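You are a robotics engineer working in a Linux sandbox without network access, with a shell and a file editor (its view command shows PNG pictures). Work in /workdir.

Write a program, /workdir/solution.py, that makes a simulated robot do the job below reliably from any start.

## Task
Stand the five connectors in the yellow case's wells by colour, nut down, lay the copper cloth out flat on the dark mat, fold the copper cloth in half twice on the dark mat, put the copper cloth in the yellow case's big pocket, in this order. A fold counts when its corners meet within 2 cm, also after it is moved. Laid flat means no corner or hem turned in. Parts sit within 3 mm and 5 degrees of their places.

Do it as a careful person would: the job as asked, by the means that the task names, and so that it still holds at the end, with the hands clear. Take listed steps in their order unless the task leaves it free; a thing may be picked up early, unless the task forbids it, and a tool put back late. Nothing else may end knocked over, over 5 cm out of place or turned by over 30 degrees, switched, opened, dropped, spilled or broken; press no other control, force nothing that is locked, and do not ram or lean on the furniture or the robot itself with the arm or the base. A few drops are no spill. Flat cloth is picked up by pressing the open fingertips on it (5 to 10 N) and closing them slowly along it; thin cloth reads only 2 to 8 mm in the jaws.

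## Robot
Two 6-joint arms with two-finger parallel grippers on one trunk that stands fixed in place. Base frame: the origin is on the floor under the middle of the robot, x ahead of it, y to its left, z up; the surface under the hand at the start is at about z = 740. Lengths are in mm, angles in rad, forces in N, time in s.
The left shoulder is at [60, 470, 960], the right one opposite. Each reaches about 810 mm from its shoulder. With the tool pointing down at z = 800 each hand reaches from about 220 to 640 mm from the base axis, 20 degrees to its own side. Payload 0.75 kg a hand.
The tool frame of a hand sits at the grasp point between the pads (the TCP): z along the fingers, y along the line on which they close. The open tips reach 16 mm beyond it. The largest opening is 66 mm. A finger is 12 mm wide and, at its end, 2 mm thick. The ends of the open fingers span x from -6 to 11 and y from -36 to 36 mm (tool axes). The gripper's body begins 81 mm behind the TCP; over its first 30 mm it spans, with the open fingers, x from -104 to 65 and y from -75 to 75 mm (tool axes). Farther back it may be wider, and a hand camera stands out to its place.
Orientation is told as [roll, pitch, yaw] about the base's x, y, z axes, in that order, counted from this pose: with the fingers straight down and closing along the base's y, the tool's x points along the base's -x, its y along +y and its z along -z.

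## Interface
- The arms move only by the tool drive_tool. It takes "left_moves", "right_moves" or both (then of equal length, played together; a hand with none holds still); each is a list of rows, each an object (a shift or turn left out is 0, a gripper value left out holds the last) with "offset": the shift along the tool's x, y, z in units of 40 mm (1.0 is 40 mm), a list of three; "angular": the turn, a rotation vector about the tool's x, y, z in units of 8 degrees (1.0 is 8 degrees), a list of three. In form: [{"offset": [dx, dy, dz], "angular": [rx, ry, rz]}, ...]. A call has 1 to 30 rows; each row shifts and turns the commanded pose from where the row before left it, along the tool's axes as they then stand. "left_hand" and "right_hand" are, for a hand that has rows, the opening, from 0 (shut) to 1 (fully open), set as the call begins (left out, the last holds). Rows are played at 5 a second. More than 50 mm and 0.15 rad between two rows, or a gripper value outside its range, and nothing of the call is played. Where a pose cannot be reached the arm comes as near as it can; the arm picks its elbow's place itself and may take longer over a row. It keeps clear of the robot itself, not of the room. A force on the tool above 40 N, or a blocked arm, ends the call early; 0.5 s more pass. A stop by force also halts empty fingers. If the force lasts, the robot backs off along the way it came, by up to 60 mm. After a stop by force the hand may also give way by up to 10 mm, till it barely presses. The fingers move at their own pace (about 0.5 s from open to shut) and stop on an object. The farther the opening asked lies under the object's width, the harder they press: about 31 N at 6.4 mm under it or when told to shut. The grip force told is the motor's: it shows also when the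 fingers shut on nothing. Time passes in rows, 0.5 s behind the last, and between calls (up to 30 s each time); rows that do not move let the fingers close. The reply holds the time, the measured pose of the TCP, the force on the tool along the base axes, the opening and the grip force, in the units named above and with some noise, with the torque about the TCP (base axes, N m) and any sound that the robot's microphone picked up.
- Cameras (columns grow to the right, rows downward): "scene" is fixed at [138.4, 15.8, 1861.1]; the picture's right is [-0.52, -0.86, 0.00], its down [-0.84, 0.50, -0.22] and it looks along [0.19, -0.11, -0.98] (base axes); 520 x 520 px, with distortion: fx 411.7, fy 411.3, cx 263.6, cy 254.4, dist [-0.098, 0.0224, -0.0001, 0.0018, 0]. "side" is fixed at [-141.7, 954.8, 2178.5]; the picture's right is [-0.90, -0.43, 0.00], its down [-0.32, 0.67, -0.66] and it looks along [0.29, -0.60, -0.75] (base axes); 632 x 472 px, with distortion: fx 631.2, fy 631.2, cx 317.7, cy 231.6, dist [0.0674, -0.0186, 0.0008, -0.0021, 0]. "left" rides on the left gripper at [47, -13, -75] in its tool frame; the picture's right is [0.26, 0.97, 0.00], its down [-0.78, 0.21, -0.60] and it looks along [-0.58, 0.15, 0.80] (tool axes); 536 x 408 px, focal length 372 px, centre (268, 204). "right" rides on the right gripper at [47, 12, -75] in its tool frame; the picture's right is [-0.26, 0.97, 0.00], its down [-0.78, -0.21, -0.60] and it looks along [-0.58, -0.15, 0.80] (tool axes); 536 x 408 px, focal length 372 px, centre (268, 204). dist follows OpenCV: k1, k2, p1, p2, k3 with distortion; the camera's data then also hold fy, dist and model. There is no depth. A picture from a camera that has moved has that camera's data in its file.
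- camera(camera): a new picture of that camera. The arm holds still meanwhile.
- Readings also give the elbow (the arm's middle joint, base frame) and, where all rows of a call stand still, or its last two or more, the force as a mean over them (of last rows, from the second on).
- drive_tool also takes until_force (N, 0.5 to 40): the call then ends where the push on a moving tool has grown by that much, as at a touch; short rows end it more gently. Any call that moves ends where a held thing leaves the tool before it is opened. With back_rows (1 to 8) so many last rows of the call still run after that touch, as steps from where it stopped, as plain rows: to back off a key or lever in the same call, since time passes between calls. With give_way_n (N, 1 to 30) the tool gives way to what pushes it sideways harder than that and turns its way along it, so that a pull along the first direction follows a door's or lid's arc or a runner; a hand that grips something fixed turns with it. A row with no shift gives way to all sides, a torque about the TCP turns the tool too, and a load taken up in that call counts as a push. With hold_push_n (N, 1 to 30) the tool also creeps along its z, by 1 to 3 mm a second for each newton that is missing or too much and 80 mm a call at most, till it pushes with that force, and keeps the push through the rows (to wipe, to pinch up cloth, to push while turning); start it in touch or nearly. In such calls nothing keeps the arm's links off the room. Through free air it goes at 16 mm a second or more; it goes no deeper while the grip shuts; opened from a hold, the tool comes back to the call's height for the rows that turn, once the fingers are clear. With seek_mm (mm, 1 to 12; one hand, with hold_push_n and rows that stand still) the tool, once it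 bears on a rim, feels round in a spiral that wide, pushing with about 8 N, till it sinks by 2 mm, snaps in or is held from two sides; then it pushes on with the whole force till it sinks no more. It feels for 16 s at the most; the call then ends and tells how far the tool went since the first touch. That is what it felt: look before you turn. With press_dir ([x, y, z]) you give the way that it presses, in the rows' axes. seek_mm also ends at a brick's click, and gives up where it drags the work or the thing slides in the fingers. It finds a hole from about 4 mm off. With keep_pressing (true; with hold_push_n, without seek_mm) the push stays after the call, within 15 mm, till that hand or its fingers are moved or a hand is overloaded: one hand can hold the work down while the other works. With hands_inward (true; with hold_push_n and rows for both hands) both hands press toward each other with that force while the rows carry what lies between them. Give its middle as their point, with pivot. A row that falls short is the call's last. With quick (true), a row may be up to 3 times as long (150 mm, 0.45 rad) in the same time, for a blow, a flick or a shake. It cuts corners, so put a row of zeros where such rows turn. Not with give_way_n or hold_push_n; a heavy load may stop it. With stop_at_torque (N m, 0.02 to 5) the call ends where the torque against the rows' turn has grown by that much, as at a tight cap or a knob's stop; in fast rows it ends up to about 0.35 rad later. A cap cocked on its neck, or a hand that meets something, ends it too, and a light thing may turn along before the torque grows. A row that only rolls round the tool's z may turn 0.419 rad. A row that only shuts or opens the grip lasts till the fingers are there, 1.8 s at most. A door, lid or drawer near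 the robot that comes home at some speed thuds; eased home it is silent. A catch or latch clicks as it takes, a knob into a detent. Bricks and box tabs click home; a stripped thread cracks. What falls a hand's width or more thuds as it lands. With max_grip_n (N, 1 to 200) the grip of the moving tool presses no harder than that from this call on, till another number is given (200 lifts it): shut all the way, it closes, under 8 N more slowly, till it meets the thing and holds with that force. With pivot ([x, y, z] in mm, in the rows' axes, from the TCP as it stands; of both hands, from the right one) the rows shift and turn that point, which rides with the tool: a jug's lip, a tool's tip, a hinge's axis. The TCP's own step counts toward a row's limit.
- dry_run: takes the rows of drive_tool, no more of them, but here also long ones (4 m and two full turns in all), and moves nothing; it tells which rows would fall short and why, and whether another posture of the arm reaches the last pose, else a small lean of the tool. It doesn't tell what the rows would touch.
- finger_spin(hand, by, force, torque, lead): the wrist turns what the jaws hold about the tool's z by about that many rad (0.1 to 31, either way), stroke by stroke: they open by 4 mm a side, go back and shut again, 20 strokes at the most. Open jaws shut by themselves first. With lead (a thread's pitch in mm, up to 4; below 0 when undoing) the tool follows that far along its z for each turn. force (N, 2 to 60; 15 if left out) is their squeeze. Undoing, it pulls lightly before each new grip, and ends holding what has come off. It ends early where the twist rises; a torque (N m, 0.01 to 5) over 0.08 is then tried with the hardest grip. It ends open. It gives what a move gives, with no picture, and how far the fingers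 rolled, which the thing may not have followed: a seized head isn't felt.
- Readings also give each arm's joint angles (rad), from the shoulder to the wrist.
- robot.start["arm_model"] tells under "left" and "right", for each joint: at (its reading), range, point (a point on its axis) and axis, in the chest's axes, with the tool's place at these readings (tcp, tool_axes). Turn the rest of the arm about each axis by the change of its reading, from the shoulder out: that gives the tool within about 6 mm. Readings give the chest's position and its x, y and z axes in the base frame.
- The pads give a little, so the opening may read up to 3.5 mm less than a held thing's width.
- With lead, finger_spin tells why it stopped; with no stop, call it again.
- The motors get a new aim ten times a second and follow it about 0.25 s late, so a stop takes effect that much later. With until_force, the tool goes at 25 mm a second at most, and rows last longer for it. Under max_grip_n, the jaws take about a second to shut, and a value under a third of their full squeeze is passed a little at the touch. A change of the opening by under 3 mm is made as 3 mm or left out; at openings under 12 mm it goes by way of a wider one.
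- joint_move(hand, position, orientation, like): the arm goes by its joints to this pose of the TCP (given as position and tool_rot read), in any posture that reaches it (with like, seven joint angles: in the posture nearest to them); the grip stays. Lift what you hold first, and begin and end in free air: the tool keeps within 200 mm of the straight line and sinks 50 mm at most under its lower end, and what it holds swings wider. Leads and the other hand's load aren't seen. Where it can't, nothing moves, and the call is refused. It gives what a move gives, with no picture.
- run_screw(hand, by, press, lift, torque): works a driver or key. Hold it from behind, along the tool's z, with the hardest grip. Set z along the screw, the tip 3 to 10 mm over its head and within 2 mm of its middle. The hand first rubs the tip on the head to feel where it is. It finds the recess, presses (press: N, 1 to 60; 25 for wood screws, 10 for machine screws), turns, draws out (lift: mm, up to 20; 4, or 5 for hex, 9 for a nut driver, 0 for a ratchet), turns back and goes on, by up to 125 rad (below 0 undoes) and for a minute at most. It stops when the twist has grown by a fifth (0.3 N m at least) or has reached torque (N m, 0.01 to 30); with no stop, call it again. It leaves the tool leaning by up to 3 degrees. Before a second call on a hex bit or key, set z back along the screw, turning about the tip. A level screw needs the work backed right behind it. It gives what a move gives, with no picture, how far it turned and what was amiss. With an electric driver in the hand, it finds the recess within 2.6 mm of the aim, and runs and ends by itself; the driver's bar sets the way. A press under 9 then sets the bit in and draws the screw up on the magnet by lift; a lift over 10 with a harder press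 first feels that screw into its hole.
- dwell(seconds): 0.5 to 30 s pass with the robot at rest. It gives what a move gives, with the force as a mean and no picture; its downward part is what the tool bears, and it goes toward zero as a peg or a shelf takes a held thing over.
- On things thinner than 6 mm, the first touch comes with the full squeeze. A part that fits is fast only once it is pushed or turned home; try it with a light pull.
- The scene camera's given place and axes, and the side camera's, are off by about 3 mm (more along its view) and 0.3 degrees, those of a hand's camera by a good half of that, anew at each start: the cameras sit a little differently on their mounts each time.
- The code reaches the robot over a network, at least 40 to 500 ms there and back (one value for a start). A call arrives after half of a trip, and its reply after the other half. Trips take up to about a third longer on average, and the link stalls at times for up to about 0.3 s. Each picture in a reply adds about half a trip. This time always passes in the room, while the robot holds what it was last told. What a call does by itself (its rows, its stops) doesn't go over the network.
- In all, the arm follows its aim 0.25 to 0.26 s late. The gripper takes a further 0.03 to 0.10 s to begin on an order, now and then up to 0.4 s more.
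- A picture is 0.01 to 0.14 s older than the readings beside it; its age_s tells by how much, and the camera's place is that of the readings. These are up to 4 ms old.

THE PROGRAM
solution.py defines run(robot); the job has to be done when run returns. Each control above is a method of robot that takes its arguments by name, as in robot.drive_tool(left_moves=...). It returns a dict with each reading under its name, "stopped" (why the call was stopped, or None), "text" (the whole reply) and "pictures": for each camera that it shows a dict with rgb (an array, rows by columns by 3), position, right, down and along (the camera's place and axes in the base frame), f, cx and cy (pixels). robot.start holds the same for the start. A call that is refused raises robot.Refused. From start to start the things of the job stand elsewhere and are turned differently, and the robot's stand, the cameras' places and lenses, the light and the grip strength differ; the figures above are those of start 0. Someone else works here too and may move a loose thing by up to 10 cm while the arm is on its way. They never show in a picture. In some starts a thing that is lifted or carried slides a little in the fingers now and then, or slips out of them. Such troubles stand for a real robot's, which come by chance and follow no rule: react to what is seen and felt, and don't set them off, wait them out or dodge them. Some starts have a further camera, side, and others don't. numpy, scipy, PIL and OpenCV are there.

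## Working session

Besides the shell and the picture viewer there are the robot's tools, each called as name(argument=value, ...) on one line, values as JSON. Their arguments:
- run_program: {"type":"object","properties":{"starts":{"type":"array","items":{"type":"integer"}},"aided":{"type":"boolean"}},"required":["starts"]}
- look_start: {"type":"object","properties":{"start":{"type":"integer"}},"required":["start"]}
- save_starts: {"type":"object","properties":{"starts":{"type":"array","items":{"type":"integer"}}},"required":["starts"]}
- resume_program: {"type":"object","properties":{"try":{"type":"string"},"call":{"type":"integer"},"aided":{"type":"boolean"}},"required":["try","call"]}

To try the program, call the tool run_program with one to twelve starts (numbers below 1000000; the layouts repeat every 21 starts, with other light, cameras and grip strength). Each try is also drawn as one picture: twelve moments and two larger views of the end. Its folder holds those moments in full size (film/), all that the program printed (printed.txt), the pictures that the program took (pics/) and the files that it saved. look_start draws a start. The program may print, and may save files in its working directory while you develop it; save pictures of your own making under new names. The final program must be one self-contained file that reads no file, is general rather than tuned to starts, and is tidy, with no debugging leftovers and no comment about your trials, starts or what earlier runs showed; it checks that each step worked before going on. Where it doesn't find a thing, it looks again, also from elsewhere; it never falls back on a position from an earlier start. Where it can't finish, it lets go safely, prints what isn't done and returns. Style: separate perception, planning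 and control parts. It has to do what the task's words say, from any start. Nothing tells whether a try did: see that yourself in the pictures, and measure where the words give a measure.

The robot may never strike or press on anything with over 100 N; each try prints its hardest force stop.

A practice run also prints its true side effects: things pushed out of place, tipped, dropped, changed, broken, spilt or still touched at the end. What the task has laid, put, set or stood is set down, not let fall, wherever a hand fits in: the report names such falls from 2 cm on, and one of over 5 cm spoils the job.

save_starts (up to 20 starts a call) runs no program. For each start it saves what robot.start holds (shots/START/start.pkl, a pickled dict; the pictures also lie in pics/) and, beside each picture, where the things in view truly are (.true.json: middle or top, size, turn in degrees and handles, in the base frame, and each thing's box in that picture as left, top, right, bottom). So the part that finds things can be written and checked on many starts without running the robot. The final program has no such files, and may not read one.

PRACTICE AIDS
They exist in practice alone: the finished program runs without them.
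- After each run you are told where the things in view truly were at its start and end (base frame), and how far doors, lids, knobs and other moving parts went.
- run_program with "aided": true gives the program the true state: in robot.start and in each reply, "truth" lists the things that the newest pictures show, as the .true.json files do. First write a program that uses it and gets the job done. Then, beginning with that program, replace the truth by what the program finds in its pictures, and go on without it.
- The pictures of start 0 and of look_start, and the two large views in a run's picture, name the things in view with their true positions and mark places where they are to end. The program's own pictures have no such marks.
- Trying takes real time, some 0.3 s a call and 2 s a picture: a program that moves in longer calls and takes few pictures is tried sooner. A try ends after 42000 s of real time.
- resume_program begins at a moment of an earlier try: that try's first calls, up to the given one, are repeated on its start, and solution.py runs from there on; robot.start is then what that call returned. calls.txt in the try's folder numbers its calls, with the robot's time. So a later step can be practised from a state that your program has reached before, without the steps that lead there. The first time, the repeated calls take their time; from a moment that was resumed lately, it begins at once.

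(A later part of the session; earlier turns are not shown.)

run_program(starts=[72,73,74,75,76,77,78,79,80,81,82,83], aided=true)

```text
start 72: the program ran to its end; ended at 703 s after 399 calls; force stops 0; side effects: shield cloth is still touched; picture: runs/059_start72/film.png
truly, at the start (base frame, mm): red attenuator middle [290.0, -597.0, 768.0], turned -3.0 degrees; orange attenuator middle [230.0, -367.0, 768.0], turned 110.0 degrees; blue attenuator middle [242.0, -275.0, 768.0], turned -104.0 degrees; white finned load middle [339.0, -549.0, 769.0], turned -81.0 degrees; green stub aerial middle [232.0, -324.0, 780.0], turned -106.0 degrees; copper cloth middle [467.0, 310.0, 759.0], its own corners [[514.0, 401.0, 744.0], [465.0, 325.0, 741.0], [407.0, 204.0, 741.0], [538.0, 373.0, 741.0]], 23% lying open; dark mat top [430.0, -30.0, 742.0], turned -90.0 degrees; yellow case's big pocket top [465.0, -375.0, 744.0], turned -90.0 degrees; yellow case middle [435.0, -375.0, 757.0], turned -90.0 degrees
truly, at the end (base frame, mm): red attenuator middle [290.0, -597.0, 768.0], turned -3.0 degrees; orange attenuator middle [230.0, -367.0, 768.0], turned 110.0 degrees; blue attenuator middle [242.0, -275.0, 768.0], turned -104.0 degrees; white finned load middle [339.0, -549.0, 769.0], turned -81.0 degrees; green stub aerial middle [232.0, -324.0, 780.0], turned -106.0 degrees; copper cloth middle [369.0, 242.0, 754.0], its own corners [[219.0, 269.0, 741.0], [436.0, 94.0, 757.0], [349.0, 162.0, 745.0], [289.0, 308.0, 752.0]], 38% lying open; dark mat top [430.0, -30.0, 742.0], turned -90.0 degrees; yellow case's big pocket top [465.0, -375.0, 744.0], turned -90.0 degrees
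p21 h26: 23 O D 44 S 49 L 99 F1 52 (12) F2 27 (29) FQ 24 (47) W 27 (30) END1 t406| G 19 O D 27 S 25 L 53 O ! 50 G 20 O D 38 TIME t702

start 73: the program ran to its end; ended at 729 s after 371 calls; force stops 0; side effects: none; picture: runs/059_start73/film.png
truly, at the start (base frame, mm): red attenuator middle [260.0, -393.0, 768.0], turned -94.0 degrees; orange attenuator middle [312.0, -530.0, 768.0], turned 177.0 degrees; blue attenuator middle [239.0, -267.0, 768.0], turned -89.0 degrees; white finned load middle [295.0, -594.0, 769.0], turned 68.0 degrees; green stub aerial middle [258.0, -348.0, 780.0], turned -85.0 degrees; copper cloth middle [457.0, 287.0, 759.0], its own corners [[514.0, 366.0, 754.0], [463.0, 298.0, 741.0], [391.0, 175.0, 743.0], [511.0, 325.0, 747.0]], 21% lying open; dark mat top [430.0, -30.0, 742.0], turned -90.0 degrees; yellow case's big pocket top [465.0, -375.0, 744.0], turned -90.0 degrees; yellow case middle [435.0, -375.0, 757.0], turned -90.0 degrees
truly, at the end (base frame, mm): red attenuator middle [260.0, -393.0, 768.0], turned -94.0 degrees; orange attenuator middle [312.0, -530.0, 768.0], turned 177.0 degrees; blue attenuator middle [239.0, -267.0, 768.0], turned -89.0 degrees; white finned load middle [295.0, -594.0, 769.0], turned 68.0 degrees; green stub aerial middle [258.0, -348.0, 780.0], turned -85.0 degrees; copper cloth middle [428.0, 2.0, 744.0], its own corners [[582.0, -158.0, 759.0], [265.0, -153.0, 754.0], [267.0, 163.0, 747.0], [591.0, 160.0, 743.0]], 98% lying open; dark mat top [430.0, -30.0, 742.0], turned -90.0 degrees; yellow case's big pocket top [465.0, -375.0, 744.0], turned -90.0 degrees
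p21 h44: 21 O D 37 S 47 L 54 O D 46 S 48 L 98 F1 51 (11) F2 26 (22) FQ 25 (72) G 16 O D 31 S 37 L 98 TIME t728

start 74: the program ran to its end; ended at 710 s after 400 calls; force stops 0; side effects: none; picture: runs/059_start74/film.png
truly, at the start (base frame, mm): red attenuator middle [337.0, -535.0, 768.0], turned -47.0 degrees; orange attenuator middle [243.0, -434.0, 768.0], turned 10.0 degrees; blue attenuator middle [241.0, -276.0, 768.0], turned -82.0 degrees; white finned load middle [252.0, -500.0, 769.0], turned -94.0 degrees; green stub aerial middle [251.0, -335.0, 780.0], turned -102.0 degrees; copper cloth middle [482.0, 248.0, 759.0], its own corners [[527.0, 341.0, 746.0], [482.0, 265.0, 741.0], [417.0, 141.0, 743.0], [543.0, 295.0, 741.0]], 22% lying open; dark mat top [430.0, -30.0, 742.0], turned -90.0 degrees; yellow case's big pocket top [465.0, -375.0, 744.0], turned -90.0 degrees; yellow case middle [435.0, -375.0, 757.0], turned -90.0 degrees
truly, at the end (base frame, mm): red attenuator middle [337.0, -535.0, 768.0], turned -47.0 degrees; orange attenuator middle [243.0, -434.0, 768.0], turned 10.0 degrees; blue attenuator middle [241.0, -276.0, 768.0], turned -82.0 degrees; white finned load middle [252.0, -500.0, 769.0], turned -94.0 degrees; green stub aerial middle [251.0, -335.0, 780.0], turned -102.0 degrees; copper cloth middle [421.0, -11.0, 744.0], its own corners [[579.0, -177.0, 748.0], [274.0, -156.0, 755.0], [263.0, 157.0, 743.0], [578.0, 134.0, 750.0]], 99% lying open; dark mat top [430.0, -30.0, 742.0], turned -90.0 degrees; yellow case's big pocket top [465.0, -375.0, 744.0], turned -90.0 degrees
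p16 h44: 22 O D 44 S 46 L 97 B 99 A L 99 B 97 F1 51 (16) F2 27 (19) FQ 25 (74) G 17 O D 34 S 51 L 97 A L 99 TIME t709

start 75: the program ran to its end; ended at 731 s after 387 calls; force stops 0; side effects: shield cloth is still touched; picture: runs/059_start75/film.png
truly, at the start (base frame, mm): red attenuator middle [469.0, -589.0, 768.0], turned -82.0 degrees; orange attenuator middle [304.0, -462.0, 768.0], turned -127.0 degrees; blue attenuator middle [280.0, -304.0, 768.0], turned -98.0 degrees; white finned load middle [301.0, -533.0, 769.0], turned 56.0 degrees; green stub aerial middle [291.0, -406.0, 780.0], turned -31.0 degrees; copper cloth middle [393.0, 267.0, 758.0], its own corners [[489.0, 307.0, 744.0], [394.0, 281.0, 741.0], [291.0, 200.0, 741.0], [455.0, 246.0, 741.0]], 21% lying open; dark mat top [480.0, -30.0, 742.0], turned -90.0 degrees; yellow case's big pocket top [515.0, -375.0, 744.0], turned -90.0 degrees; yellow case middle [485.0, -375.0, 757.0], turned -90.0 degrees
truly, at the end (base frame, mm): red attenuator middle [469.0, -589.0, 768.0], turned -82.0 degrees; orange attenuator middle [304.0, -462.0, 768.0], turned -127.0 degrees; blue attenuator middle [280.0, -304.0, 768.0], turned -98.0 degrees; white finned load middle [301.0, -533.0, 769.0], turned 56.0 degrees; green stub aerial middle [291.0, -406.0, 780.0], turned -31.0 degrees; copper cloth middle [500.0, 72.0, 755.0], its own corners [[575.0, 166.0, 743.0], [385.0, 114.0, 755.0], [544.0, -122.0, 774.0], [481.0, -18.0, 747.0]], 35% lying open; dark mat top [480.0, -30.0, 742.0], turned -90.0 degrees; yellow case's big pocket top [515.0, -375.0, 744.0], turned -90.0 degrees; yellow case middle [485.0, -375.0, 757.0], turned -90.0 degrees; leaflet middle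 [848.0, -120.0, 873.0], turned -90.0 degrees
p21 h26: 21 O D ! 18 O D 23 ! 23 G 18 O D 34 S 28 L 97 F1 52 (42) G 16 O D 23 ! 27 O D 27 S 40 ! 41 G 20 O D 39 S 36 TIME t730

start 76: the program ran to its end; ended at 605 s after 296 calls; force stops 0; side effects: none; picture: runs/059_start76/film.png
truly, at the start (base frame, mm): red attenuator middle [382.0, -639.0, 768.0], turned 45.0 degrees; orange attenuator middle [238.0, -474.0, 768.0], turned -115.0 degrees; blue attenuator middle [255.0, -267.0, 768.0], turned -92.0 degrees; white finned load middle [406.0, -537.0, 769.0], turned 21.0 degrees; green stub aerial middle [242.0, -375.0, 780.0], turned -101.0 degrees; copper cloth middle [429.0, 324.0, 758.0], its own corners [[467.0, 413.0, 741.0], [422.0, 338.0, 741.0], [369.0, 225.0, 741.0], [512.0, 362.0, 742.0]], 22% lying open; dark mat top [430.0, -30.0, 742.0], turned -90.0 degrees; yellow case's big pocket top [465.0, -375.0, 744.0], turned -90.0 degrees; yellow case middle [435.0, -375.0, 757.0], turned -90.0 degrees
truly, at the end (base frame, mm): red attenuator middle [382.0, -639.0, 768.0], turned 45.0 degrees; orange attenuator middle [238.0, -474.0, 768.0], turned -115.0 degrees; blue attenuator middle [255.0, -267.0, 768.0], turned -92.0 degrees; white finned load middle [406.0, -537.0, 769.0], turned 21.0 degrees; green stub aerial middle [242.0, -375.0, 780.0], turned -101.0 degrees; copper cloth middle [458.0, -400.0, 748.0], its own corners [[387.0, -308.0, 748.0], [387.0, -314.0, 761.0], [378.0, -342.0, 748.0], [380.0, -345.0, 750.0]], 28% lying open; dark mat top [430.0, -30.0, 742.0], turned -90.0 degrees; yellow case's big pocket top [465.0, -375.0, 744.0], turned -90.0 degrees
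p16 h26: 22 O D 35 S 44 L 99 A L 100 A L 100 F1 51 (6) F2 27 (20) FQ 26 (37) W 28 (38) END1 t605| t605

start 77: the program ran to its end; ended at 772 s after 435 calls; force stops 0; side effects: none; picture: runs/059_start77/film.png
truly, at the start (base frame, mm): red attenuator middle [244.0, -377.0, 768.0], turned -74.0 degrees; orange attenuator middle [248.0, -592.0, 768.0], turned -97.0 degrees; blue attenuator middle [243.0, -326.0, 768.0], turned -105.0 degrees; white finned load middle [352.0, -581.0, 769.0], turned -120.0 degrees; green stub aerial middle [245.0, -510.0, 780.0], turned 135.0 degrees; copper cloth middle [427.0, 292.0, 763.0], its own corners [[503.0, 345.0, 752.0], [426.0, 291.0, 741.0], [346.0, 194.0, 741.0], [490.0, 332.0, 756.0]], 19% lying open; dark mat top [430.0, -80.0, 742.0], turned -90.0 degrees; yellow case's big pocket top [465.0, -425.0, 744.0], turned -90.0 degrees; yellow case middle [435.0, -425.0, 757.0], turned -90.0 degrees
truly, at the end (base frame, mm): red attenuator middle [244.0, -377.0, 768.0], turned -74.0 degrees; orange attenuator middle [248.0, -592.0, 768.0], turned -97.0 degrees; blue attenuator middle [243.0, -326.0, 768.0], turned -105.0 degrees; white finned load middle [352.0, -581.0, 769.0], turned -120.0 degrees; green stub aerial middle [245.0, -510.0, 780.0], turned 135.0 degrees; copper cloth middle [389.0, -45.0, 747.0], its own corners [[300.0, 18.0, 745.0], [310.0, 27.0, 751.0], [313.0, 25.0, 760.0], [322.0, 7.0, 743.0]], 27% lying open; dark mat top [430.0, -80.0, 742.0], turned -90.0 degrees; yellow case's big pocket top [465.0, -425.0, 744.0], turned -90.0 degrees; yellow case middle [435.0, -425.0, 757.0], turned -90.0 degrees
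p21 h44: 19 O D 36 S 45 L 97 F1 51 (10) F2 25 (18) FQ 26 (19) W 27 (22) END1 t416| G 21 O D 34 S 33 L 99 A L 100 F1 51 (18) F2 27 (26) TIME t772

start 78: the program ran to its end; ended at 715 s after 407 calls; force stops 0; side effects: shield cloth is still touched; picture: runs/059_start78/film.png
truly, at the start (base frame, mm): red attenuator middle [328.0, -551.0, 768.0], turned 79.0 degrees; orange attenuator middle [241.0, -596.0, 768.0], turned 32.0 degrees; blue attenuator middle [259.0, -270.0, 768.0], turned 103.0 degrees; white finned load middle [235.0, -507.0, 769.0], turned -177.0 degrees; green stub aerial middle [228.0, -436.0, 780.0], turned -93.0 degrees; copper cloth middle [465.0, 301.0, 760.0], its own corners [[541.0, 359.0, 752.0], [465.0, 313.0, 741.0], [378.0, 219.0, 741.0], [533.0, 324.0, 741.0]], 19% lying open; dark mat top [430.0, -30.0, 742.0], turned -90.0 degrees; yellow case's big pocket top [465.0, -375.0, 744.0], turned -90.0 degrees; yellow case middle [435.0, -375.0, 757.0], turned -90.0 degrees
truly, at the end (base frame, mm): red attenuator middle [328.0, -551.0, 768.0], turned 79.0 degrees; orange attenuator middle [241.0, -596.0, 768.0], turned 32.0 degrees; blue attenuator middle [259.0, -270.0, 768.0], turned 103.0 degrees; white finned load middle [235.0, -507.0, 769.0], turned -177.0 degrees; green stub aerial middle [228.0, -436.0, 780.0], turned -93.0 degrees; copper cloth middle [419.0, 2.0, 744.0], its own corners [[560.0, 139.0, 746.0], [262.0, 157.0, 760.0], [259.0, -152.0, 744.0], [554.0, -135.0, 754.0]], 96% lying open; dark mat top [430.0, -30.0, 742.0], turned -90.0 degrees; leaflet middle [748.0, -94.0, 873.0], turned -90.0 degrees; yellow case middle [435.0, -375.0, 757.0], turned -90.0 degrees;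 carton of tripod heads middle [850.0, 464.0, 787.0], turned -89.0 degrees
p21 h44: 19 O D 40 S 42 L ! 27 O D 43 ! 44 G 16 O D 49 S 47 ! 47 O D 38 S 45 L 84 A L 91 A L 98 B 100 A TIME t714

start 79: the program ran to its end; ended at 704 s after 333 calls; force stops 0; side effects: none; picture: runs/059_start79/film.png
truly, at the start (base frame, mm): red attenuator middle [294.0, -475.0, 768.0], turned -116.0 degrees; orange attenuator middle [305.0, -538.0, 768.0], turned 105.0 degrees; blue attenuator middle [309.0, -394.0, 768.0], turned 92.0 degrees; white finned load middle [421.0, -603.0, 769.0], turned -90.0 degrees; green stub aerial middle [362.0, -641.0, 780.0], turned 141.0 degrees; copper cloth middle [434.0, 265.0, 760.0], its own corners [[520.0, 312.0, 750.0], [436.0, 271.0, 741.0], [339.0, 178.0, 741.0], [493.0, 280.0, 748.0]], 19% lying open; dark mat top [480.0, -80.0, 742.0], turned -90.0 degrees; yellow case's big pocket top [515.0, -425.0, 744.0], turned -90.0 degrees; yellow case middle [485.0, -425.0, 757.0], turned -90.0 degrees
truly, at the end (base frame, mm): red attenuator middle [294.0, -475.0, 768.0], turned -116.0 degrees; orange attenuator middle [305.0, -538.0, 768.0], turned 105.0 degrees; blue attenuator middle [309.0, -394.0, 768.0], turned 92.0 degrees; white finned load middle [421.0, -603.0, 769.0], turned -90.0 degrees; green stub aerial middle [362.0, -641.0, 780.0], turned 141.0 degrees; copper cloth middle [434.0, -68.0, 746.0], its own corners [[565.0, -241.0, 743.0], [594.0, 70.0, 755.0], [282.0, 89.0, 747.0], [304.0, -211.0, 758.0]], 89% lying open; dark mat top [480.0, -80.0, 742.0], turned -90.0 degrees; yellow case's big pocket top [515.0, -425.0, 744.0], turned -90.0 degrees
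p21 h26: 19 O D 35 S 48 L 100 F1 51 (12) F2 26 (26) FQ 24 (68) G 19 O D 31 ! 34 O D 49 S 50 L 89 TIME t703

start 80: the program ran to its end; ended at 764 s after 426 calls; force stops 0; side effects: none; picture: runs/059_start80/film.png
truly, at the start (base frame, mm): red attenuator middle [238.0, -486.0, 768.0], turned 147.0 degrees; orange attenuator middle [244.0, -547.0, 768.0], turned 110.0 degrees; blue attenuator middle [258.0, -327.0, 768.0], turned -118.0 degrees; white finned load middle [318.0, -577.0, 769.0], turned -95.0 degrees; green stub aerial middle [233.0, -383.0, 780.0], turned -77.0 degrees; copper cloth middle [446.0, 259.0, 759.0], its own corners [[481.0, 358.0, 755.0], [448.0, 268.0, 741.0], [406.0, 142.0, 741.0], [494.0, 313.0, 741.0]], 19% lying open; yellow case's big pocket top [465.0, -425.0, 744.0], turned -90.0 degrees; yellow case middle [435.0, -425.0, 757.0], turned -90.0 degrees
truly, at the end (base frame, mm): red attenuator middle [238.0, -486.0, 768.0], turned 147.0 degrees; orange attenuator middle [244.0, -547.0, 768.0], turned 110.0 degrees; blue attenuator middle [258.0, -327.0, 768.0], turned -118.0 degrees; white finned load middle [318.0, -577.0, 769.0], turned -95.0 degrees; green stub aerial middle [233.0, -383.0, 780.0], turned -77.0 degrees; copper cloth middle [401.0, -48.0, 745.0], its own corners [[329.0, -210.0, 744.0], [331.0, -209.0, 755.0], [326.0, 114.0, 744.0], [329.0, 117.0, 744.0]], 51% lying open; dark mat top [430.0, -80.0, 742.0], turned -90.0 degrees; yellow case's big pocket top [466.0, -425.0, 744.0], turned -90.0 degrees; yellow case middle [435.0, -425.0, 757.0], turned -90.0 degrees
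p21 h44: 19 O D 42 S 44 L 99 F1 51 (9) F2 25 (29) FQ 25 (23) W 26 (17) END1 t416| G ! 25 O D 37 S 39 L 48 O D 53 S 52 L 100 F1 51 (11) TIME t764

start 81: the program ran to its end; ended at 702 s after 358 calls; force stops 0; side effects: none; picture: runs/059_start81/film.png
truly, at the start (base frame, mm): red attenuator middle [328.0, -505.0, 768.0], turned 9.0 degrees; orange attenuator middle [275.0, -492.0, 768.0], turned 2.0 degrees; blue attenuator middle [241.0, -216.0, 768.0], turned -95.0 degrees; white finned load middle [422.0, -517.0, 769.0], turned 180.0 degrees; green stub aerial middle [250.0, -301.0, 780.0], turned 70.0 degrees; copper cloth middle [376.0, 341.0, 760.0], its own corners [[441.0, 421.0, 741.0], [361.0, 351.0, 741.0], [284.0, 285.0, 741.0], [455.0, 353.0, 741.0]], 21% lying open; dark mat top [430.0, 20.0, 742.0], turned -90.0 degrees; yellow case's big pocket top [465.0, -325.0, 744.0], turned -90.0 degrees; yellow case middle [435.0, -325.0, 757.0], turned -90.0 degrees; leaflet middle [772.0, -65.0, 873.0], turned -89.0 degrees
truly, at the end (base frame, mm): red attenuator middle [328.0, -505.0, 768.0], turned 9.0 degrees; orange attenuator middle [275.0, -492.0, 768.0], turned 2.0 degrees; blue attenuator middle [241.0, -216.0, 768.0], turned -95.0 degrees; white finned load middle [422.0, -517.0, 769.0], turned 180.0 degrees; green stub aerial middle [250.0, -301.0, 780.0], turned 70.0 degrees; copper cloth middle [425.0, 41.0, 744.0], its own corners [[265.0, -124.0, 743.0], [585.0, -115.0, 743.0], [584.0, 204.0, 743.0], [273.0, 188.0, 754.0]], 99% lying open; dark mat top [430.0, 20.0, 742.0], turned -90.0 degrees; yellow case's big pocket top [465.0, -325.0, 744.0], turned -90.0 degrees
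p21 h44: 21 O D 42 S ! 44 O D 40 S 59 L 100 F1 52 (14) F2 ! 46 (21) G 13 O D 25 S 33 L 92 A L 98 A L 99 TIME t701

start 82: the program ran to its end; ended at 600 s after 363 calls; force stops 0; side effects: none; picture: runs/059_start82/film.png
truly, at the start (base frame, mm): red attenuator middle [233.0, -478.0, 768.0], turned 39.0 degrees; orange attenuator middle [247.0, -398.0, 768.0], turned -79.0 degrees; blue attenuator middle [223.0, -313.0, 768.0], turned -94.0 degrees; white finned load middle [384.0, -555.0, 769.0], turned 66.0 degrees; green stub aerial middle [242.0, -560.0, 780.0], turned 35.0 degrees; copper cloth middle [353.0, 261.0, 761.0], its own corners [[437.0, 315.0, 753.0], [353.0, 275.0, 741.0], [264.0, 173.0, 743.0], [426.0, 274.0, 741.0]], 18% lying open; dark mat top [430.0, -30.0, 742.0], turned -90.0 degrees; yellow case's big pocket top [465.0, -375.0, 744.0], turned -90.0 degrees; yellow case middle [435.0, -375.0, 757.0], turned -90.0 degrees
truly, at the end (base frame, mm): red attenuator middle [233.0, -478.0, 768.0], turned 39.0 degrees; orange attenuator middle [247.0, -398.0, 768.0], turned -79.0 degrees; blue attenuator middle [223.0, -313.0, 768.0], turned -94.0 degrees; white finned load middle [384.0, -555.0, 769.0], turned 66.0 degrees; green stub aerial middle [242.0, -560.0, 780.0], turned 35.0 degrees; copper cloth middle [471.0, -384.0, 749.0], its own corners [[406.0, -304.0, 745.0], [396.0, -302.0, 745.0], [399.0, -303.0, 759.0], [398.0, -327.0, 768.0]], 26% lying open; dark mat top [430.0, -30.0, 742.0], turned -90.0 degrees; yellow case's big pocket top [466.0, -375.0, 744.0], turned -90.0 degrees
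p21 h26: 18 O D 35 S 45 L 74 A L 98 B 99 A L 100 B 100 F1 51 (14) F2 27 (27) FQ 24 (28) W 26 (34) END1 t599| t599

start 83: the program ran to its end; ended at 719 s after 397 calls; force stops 0; side effects: none; picture: runs/059_start83/film.png
truly, at the start (base frame, mm): red attenuator middle [308.0, -556.0, 768.0], turned 43.0 degrees; orange attenuator middle [226.0, -360.0, 768.0], turned -122.0 degrees; blue attenuator middle [222.0, -280.0, 768.0], turned -91.0 degrees; white finned load middle [253.0, -453.0, 769.0], turned -92.0 degrees; green stub aerial middle [261.0, -313.0, 780.0], turned 127.0 degrees; copper cloth middle [410.0, 294.0, 760.0], its own corners [[469.0, 370.0, 744.0], [405.0, 307.0, 741.0], [325.0, 206.0, 741.0], [484.0, 346.0, 741.0]], 21% lying open; dark mat top [430.0, -30.0, 742.0], turned -90.0 degrees; yellow case's big pocket top [465.0, -375.0, 744.0], turned -90.0 degrees; yellow case middle [435.0, -375.0, 757.0], turned -90.0 degrees
truly, at the end (base frame, mm): red attenuator middle [308.0, -556.0, 768.0], turned 43.0 degrees; orange attenuator middle [226.0, -360.0, 768.0], turned -122.0 degrees; blue attenuator middle [222.0, -280.0, 768.0], turned -91.0 degrees; white finned load middle [253.0, -453.0, 769.0], turned -92.0 degrees; green stub aerial middle [261.0, -313.0, 780.0], turned 127.0 degrees; copper cloth middle [425.0, 23.0, 745.0], its own corners [[565.0, 188.0, 741.0], [585.0, -131.0, 743.0], [283.0, -88.0, 743.0], [276.0, 169.0, 750.0]], 94% lying open; dark mat top [430.0, -30.0, 742.0], turned -90.0 degrees; yellow case's big pocket top [465.0, -375.0, 744.0], turned -90.0 degrees
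p16 h44: 21 O D 38 S 47 L 99 F1 51 (9) F2 26 (24) FQ 24 (10) G 17 O D 31 S 38 L 55 O ! 55 G 17 O D 26 S 31 L 94 TIME t719
```

```bash
cd /workdir/runs; for s in 72 73 74 76 77 79 80 82 83; do echo == $s; grep -v 'text:' 059_start$s/log.txt | awk '/QUARTER/{p=1} /FETCH/{p=0} p' | grep -E 'QUARTER|SQUARE|STOW|SHAPE|gaps|hanging|low |lifted|SETB|stopped' | cut -c1-150 | head -17; done
```

```text
== 72
[140] QUARTER t=238 
   [163] gaps [2.6] at ['[336,-21,5][25,-1]'] [[317,-161,743],[323,-162,743],[318,126,743],[317,122,750]]
   [166] lifted [338,-19,20] lower held [[317,-157,743],[322,-158,743],[316,121,743],[316,117,750]]
   [177] gaps [6.7] at ['[485,-18,2][13,1]'] [[322,-155,744],[323,-156,743],[321,122,743],[325,119,750]]
   [179] hanging ['[318,87,161]', '[472,82,150]'] [[302,80,761],[305,95,760],[320,94,756],[319,118,765]]
   [181] low ['[341,-98,32]', '[491,-102,10]'] [[314,25,747],[320,34,749],[335,43,745],[338,43,754]]
[188] SHAPE 0.278/0.27 true [[317,13,747],[321,19,750],[338,28,745],[341,28,754]]
[191] SQUARE_UP t=318 
   [201] gaps [12.5] at ['[423,-102,1][-1,20]'] [[317,13,747],[321,20,750],[338,29,745],[341,28,753]]
   [203] hanging ['[421,119,159]'] [[379,92,745],[379,104,743],[402,139,748],[391,149,759]]
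   [205] low ['[418,-82,23]'] [[386,50,743],[380,58,743],[350,57,770],[345,51,767]]
[212] SHAPE 0.245/0.24 true [[386,20,743],[382,26,743],[349,24,767],[345,18,765]]
[215] STOW t=363 
   [226] gaps [11.4] at ['[428,-102,1][2,20]'] [[386,20,743],[382,26,743],[348,25,763],[344,18,761]]
   [229] low ['[470,-429,26]'] [[407,-298,745],[378,-292,745],[396,-291,753],[394,-299,756]]
[236] SHAPE 0.239/0.27 true [[406,-313,745],[377,-307,745],[395,-307,754],[393,-314,756]]
== 73
[207] QUARTER t=403 
   [231] gaps [1.9] at ['[337,-26,4][24,0]'] [[316,117,743],[323,-174,743],[326,-179,751],[315,115,749]]
   [234] lifted [340,-22,17] lower held [[314,112,743],[322,-169,743],[325,-175,751],[312,110,748]]
   [245] gaps [8.4] at ['[485,-20,1][9,1]'] [[319,112,743],[327,-168,743],[336,-173,750],[321,111,749]]
   [247] hanging ['[320,87,159]', '[468,85,150]'] [[316,75,763],[303,81,761],[319,60,753],[313,94,765]]
   [249] low ['[342,-98,34]', '[487,-100,11]'] [[333,39,744],[323,30,750],[322,20,743],[339,38,752]]
[256] SHAPE 0.267/0.26 true [[336,23,744],[325,14,750],[326,9,743],[341,23,752]]
[259] SQUARE_UP t=495 
   [269] gaps [9.9] at ['[418,-100,0][-1,21]'] [[336,24,744],[325,15,750],[326,9,743],[340,22,754]]
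   [271] hanging ['[421,119,159]'] [[393,-12,750],[380,-16,743],[357,121,751],[399,153,759]]
   [273] low ['[418,-83,20]'] [[397,-13,743],[382,-19,743],[335,50,744],[349,46,755]]
[280] SHAPE 0.262/0.25 true [[397,-13,743],[382,-19,743],[330,12,743],[344,10,752]]
== 74
[212] QUARTER t=362 
   [235] gaps [2.3] at ['[335,-26,5][24,-1]'] [[323,-172,743],[326,-168,759],[312,112,750],[320,115,751]]
   [238] lifted [336,-23,18] lower held [[320,-167,743],[325,-161,759],[312,107,750],[319,110,751]]
   [249] gaps [7.6] at ['[483,-20,1][9,1]'] [[325,-166,743],[339,-159,759],[317,109,751],[322,111,751]]
   [251] hanging ['[318,87,159]', '[468,86,151]'] [[318,86,754],[322,61,764],[313,97,765],[319,102,758]]
   [253] low ['[342,-98,33]', '[491,-98,12]'] [[334,38,743],[327,25,743],[328,35,751],[333,39,753]]
[260] SHAPE 0.271/0.27 true [[334,21,743],[327,7,743],[330,18,752],[335,21,753]]
[263] SQUARE_UP t=448 
   [273] gaps [9.6] at ['[416,-100,0][-1,20]'] [[333,23,743],[326,8,743],[329,18,750],[334,24,753]]
   [275] hanging ['[420,121,163]'] [[380,-5,743],[383,97,754],[392,131,763],[384,39,750]]
   [277] low ['[420,-82,23]'] [[379,-6,745],[348,50,743],[356,45,769],[383,38,746]]
[284] SHAPE 0.256/0.25 true [[379,-6,743],[344,22,743],[358,11,764],[402,64,745]]
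== 76
[196] QUARTER t=403 
   [219] gaps [3.2] at ['[353,-10,5][24,-3]'] [[323,-153,744],[328,-153,743],[347,140,743],[341,136,744]]
   [222] lifted [355,-7,20] lower held [[323,-146,744],[327,-147,743],[344,135,743],[340,132,744]]
   [233] gaps [8.2] at ['[505,-13,2][20,0]'] [[337,-145,745],[329,-146,743],[349,136,743],[352,133,745]]
   [235] hanging ['[322,90,158]', '[478,83,150]'] [[313,83,752],[315,102,757],[336,93,749],[334,93,757]]
   [237] low ['[335,-99,30]', '[488,-100,9]'] [[314,31,743],[314,33,754],[330,42,746],[329,42,747]]
[244] SHAPE 0.277/0.27 true [[318,22,743],[320,23,754],[336,30,745],[335,30,747]]
[247] SQUARE_UP t=499 
   [257] gaps [4.4] at ['[421,-91,2][0,21]'] [[318,22,743],[319,24,754],[333,22,746],[332,18,748]]
   [259] hanging ['[416,121,157]'] [[366,98,743],[388,136,746],[376,158,773],[383,167,783]]
   [261] low ['[412,-82,19]'] [[348,57,747],[336,50,756],[326,29,746],[325,23,746]]
[268] SHAPE 0.260/0.26 true [[339,22,747],[329,13,756],[323,-8,746],[322,-11,747]]
[271] STOW t=552 
   [283] gaps [7.1] at ['[413,-105,0][-2,21]'] [[339,22,747],[330,15,757],[322,-6,746],[323,-10,747]]
   [286] low ['[465,-427,25]'] [[387,-300,748],[387,-307,761],[379,-335,748],[381,-337,750]]
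[293] SHAPE 0.253/0.28 true [[387,-308,748],[387,-314,761],[378,-342,748],[380,-345,750]]
== 77
[136] QUARTER t=239 
   [159] gaps [2.2] at ['[332,-58,6][25,0]'] [[327,-205,755],[328,-200,752],[313,89,743],[314,84,750]]
   [162] lifted [333,-54,18] lower held [[325,-200,754],[326,-194,751],[312,88,743],[314,84,750]]
   [174] gaps [4.4] at ['[471,-52,0][1,0]'] [[334,-196,755],[329,-191,756],[315,90,743],[321,86,751]]
   [176] hanging ['[316,87,161]', '[454,83,151]'] [[304,79,756],[309,82,757],[306,102,754],[313,119,760]]
   [178] low ['[323,-100,33]', '[460,-97,14]'] [[311,32,743],[314,38,743],[305,43,743],[317,45,757]]
[185] SHAPE 0.261/0.25 true [[315,17,743],[317,20,744],[308,25,743],[320,25,757]]
[188] SQUARE_UP t=324 
   [200] gaps [4.4] at ['[395,-100,0][-1,20]'] [[315,17,743],[317,21,744],[308,26,743],[320,26,757]]
   [202] hanging ['[403,118,159]'] [[380,125,757],[385,135,758],[379,143,757],[376,161,768]]
   [204] low ['[400,-84,21]'] [[335,36,743],[329,40,747],[324,44,754],[332,38,773]]
[211] SHAPE 0.267/0.26 true [[326,7,743],[326,11,745],[327,15,746],[336,11,759]]
[214] STOW t=371 
   [226] gaps [8.8] at ['[408,-114,0][-1,20]'] [[325,8,743],[327,17,743],[328,20,744],[337,18,758]]
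   [229] low ['[466,-479,27]'] [[383,-346,745],[386,-340,745],[386,-338,747],[389,-356,760]]
[236] SHAPE 0.238/0.27 true [[383,-359,745],[386,-353,745],[386,-351,747],[389,-369,759]]
[385] QUARTER t=688 
== 79
[149] QUARTER t=307 
   [174] gaps [2.5] at ['[335,-48,6][25,-1]'] [[322,-192,744],[329,-194,743],[322,100,743],[320,82,743]]
   [177] lifted [338,-44,19] lower held [[321,-185,745],[327,-186,743],[321,97,743],[320,79,743]]
   [188] gaps [6.1] at ['[477,-45,0][2,0]'] [[332,-180,746],[328,-184,743],[325,99,743],[323,81,744]]
   [190] hanging ['[317,86,161]', '[457,84,150]'] [[317,73,755],[317,83,757],[326,89,753],[316,83,791]]
   [192] low ['[372,-96,33]', '[506,-97,11]'] [[351,24,743],[357,37,746],[361,45,747],[358,19,746]]
[199] SHAPE 0.263/0.26 true [[358,10,743],[363,18,745],[366,26,746],[363,0,746]]
[202] SQUARE_UP t=407 
   [212] gaps [9.4] at ['[448,-103,1][-1,21]'] [[358,10,743],[363,19,745],[366,27,746],[363,3,746]]
   [214] hanging ['[448,121,159]'] [[411,162,745],[410,-18,743],[421,5,743],[423,144,762]]
   [216] low ['[447,-82,21]'] [[358,52,744],[414,-21,743],[421,4,743],[395,52,745]]
[223] SHAPE 0.237/0.24 true [[357,16,743],[413,-22,743],[421,5,743],[393,18,746]]
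== 80
[137] QUARTER t=240 
   [160] gaps [1.9] at ['[336,-52,6][25,-1]'] [[327,-202,744],[328,-197,743],[308,91,743],[308,90,750]]
   [163] lifted [338,-48,17] lower held [[326,-198,744],[327,-193,743],[307,88,743],[307,88,750]]
   [174] gaps [4.3] at ['[466,-44,-1][1,1]'] [[338,-195,744],[328,-193,743],[309,89,743],[313,90,751]]
   [176] hanging ['[318,87,163]', '[447,89,149]'] [[319,84,745],[309,91,756],[321,88,755],[330,134,750]]
   [178] low ['[325,-99,36]', '[450,-96,12]'] [[310,40,743],[303,32,744],[308,39,745],[319,55,753]]
[185] SHAPE 0.257/0.25 true [[309,22,744],[303,13,745],[308,19,746],[320,35,753]]
[188] SQUARE_UP t=326 
   [199] gaps [8.9] at ['[398,-92,0][-1,21]'] [[309,22,744],[304,15,744],[309,21,745],[320,37,752]]
   [201] hanging ['[405,120,158]'] [[367,103,743],[362,103,743],[368,109,743],[370,127,748]]
   [203] low ['[401,-80,23]'] [[336,34,754],[326,44,745],[329,53,746],[332,55,764]]
[210] SHAPE 0.252/0.25 true [[334,1,755],[325,11,746],[327,19,748],[331,20,766]]
[213] STOW t=373 
   [224] gaps [10.1] at ['[405,-101,0][0,21]'] [[335,4,755],[325,14,746],[328,22,748],[332,23,765]]
   [227] low ['[468,-474,26]'] [[389,-337,745],[383,-339,746],[387,-332,747],[390,-346,757]]
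[234] SHAPE 0.232/0.26 true [[389,-354,745],[383,-355,746],[388,-349,747],[390,-363,756]]
== 82
[262] QUARTER t=429 
   [285] gaps [2.2] at ['[334,-24,6][24,0]'] [[324,-165,752],[325,-167,751],[317,123,750],[322,120,762]]
   [288] lifted [336,-20,18] lower held [[322,-159,752],[323,-161,752],[316,120,751],[322,117,762]]
   [299] gaps [2.2] at ['[490,-18,2][12,0]'] [[342,-152,749],[339,-157,756],[323,121,752],[332,118,762]]
   [301] hanging ['[319,87,161]', '[478,87,151]'] [[326,75,755],[321,69,759],[318,98,756],[321,116,762]]
   [303] low ['[335,-100,33]', '[492,-101,9]'] [[332,27,743],[323,35,743],[327,40,758],[337,40,766]]
[310] SHAPE 0.271/0.27 true [[338,17,743],[329,22,743],[333,27,757],[342,27,766]]
[313] SQUARE_UP t=510 
   [325] gaps [9.0] at ['[413,-99,1][-1,20]'] [[338,17,743],[329,23,743],[332,27,757],[341,27,765]]
   [327] hanging ['[418,118,158]'] [[398,150,751],[399,153,751],[390,174,758],[387,179,774]]
   [329] low ['[415,-83,22]'] [[353,52,743],[346,56,743],[349,55,758],[351,41,767]]
[336] SHAPE 0.241/0.24 true [[353,21,743],[346,25,743],[348,24,758],[351,11,767]]
[339] STOW t=556 
   [350] gaps [9.2] at ['[411,-106,1][0,21]'] [[353,22,743],[345,27,743],[347,27,757],[349,14,766]]
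   [353] low ['[464,-430,26]'] [[401,-293,745],[391,-292,745],[393,-292,759],[395,-316,768]]
[360] SHAPE 0.231/0.26 true [[406,-304,745],[396,-302,745],[399,-303,759],[398,-327,768]]
== 83
[139] QUARTER t=240 
   [162] gaps [3.2] at ['[338,-21,3][24,0]'] [[321,-164,747],[326,-165,743],[320,127,743],[321,120,745]]
   [165] lifted [339,-17,17] lower held [[320,-158,747],[324,-158,743],[319,125,743],[320,118,745]]
   [176] gaps [7.2] at ['[485,-19,1][11,1]'] [[327,-156,745],[325,-157,743],[325,126,743],[331,120,745]]
   [178] hanging ['[318,87,160]', '[469,83,151]'] [[314,73,761],[320,93,757],[329,87,751],[333,91,762]]
   [180] low ['[340,-99,32]', '[486,-99,13]'] [[322,20,743],[328,27,752],[329,44,747],[334,40,748]]
[187] SHAPE 0.269/0.26 true [[321,3,743],[329,8,753],[329,25,748],[335,21,749]]
[190] SQUARE_UP t=321 
   [200] gaps [13.3] at ['[419,-102,1][-2,20]'] [[321,2,743],[328,10,752],[329,26,746],[335,23,748]]
   [202] hanging ['[416,122,158]'] [[394,105,743],[403,140,751],[406,142,750],[398,136,760]]
   [204] low ['[415,-80,22]'] [[359,61,743],[359,64,745],[359,62,747],[355,55,747]]
[211] SHAPE 0.245/0.24 true [[361,26,743],[360,29,745],[360,28,746],[356,20,747]]
```

```bash
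cd /workdir; ls; wc -l src/*.py; ls dev; ls runs | tail -15
```

```text
dev
mont.py
old
pics
runs
shots
solution.py
src
start0
sum.py
sum.txt
   274 src/10_geometry.py
   395 src/20_vision.py
   186 src/30_connectors.py
   191 src/35_cloth.py
   180 src/40_planning.py
   142 src/50_control.py
    98 src/60_survey.py
   271 src/70_seating.py
   501 src/80_cloth.py
    74 src/90_packing.py
  2312 total
base0.py
build.py
c2.py
c3.py
c4.py
c5.py
c6.py
c7.py
common.py
e1.py
e10.py
e11.py
e12.py
e13.py
e14.py
e15.py
e16.py
e17.py
e18.py
e19.py
e2.py
e20.py
e3.py
e30.py
e31.py
e32.py
e33.py
e34.py
e4.py
e40.py
e41.py
e42.py
e5.py
e6.py
e7.py
e8.py
e9.py
fake.py
fits.pkl
harness.py
lib.py
lint.py
old2_35_cloth.py
old2_80_cloth.py
old_80_cloth.py
r46.pkl
res.sh
src_v1
t1.py
t10.py
t11.py
t12.py
t13.py
t14.py
t15.py
t16.py
t17.py
t18.py
t19.py
t2.py
t20.py
t21.py
t22.py
t23.py
t24.py
t25.py
t26.py
t27.py
t28.py
t29.py
t3.py
t30.py
t31.py
t32.py
t33.py
t34.py
t35.py
t36.py
t37.py
t38.py
t39.py
t4.py
t40.py
t41.py
t42.py
t43.py
t44.py
t45.py
t46.py
t47.py
t48.py
t49.py
t5.py
t50.py
t51.py
t52.py
t6.py
t7.py
t8.py
t9.py
tile.py
u.py
vis0.py
x1.py
x2.py
x3.py
x4.py
x5.py
058_start69
058_start70
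058_start71
059_start72
059_start73
059_start74
059_start75
059_start76
059_start77
059_start78
059_start79
059_start80
059_start81
059_start82
059_start83
```

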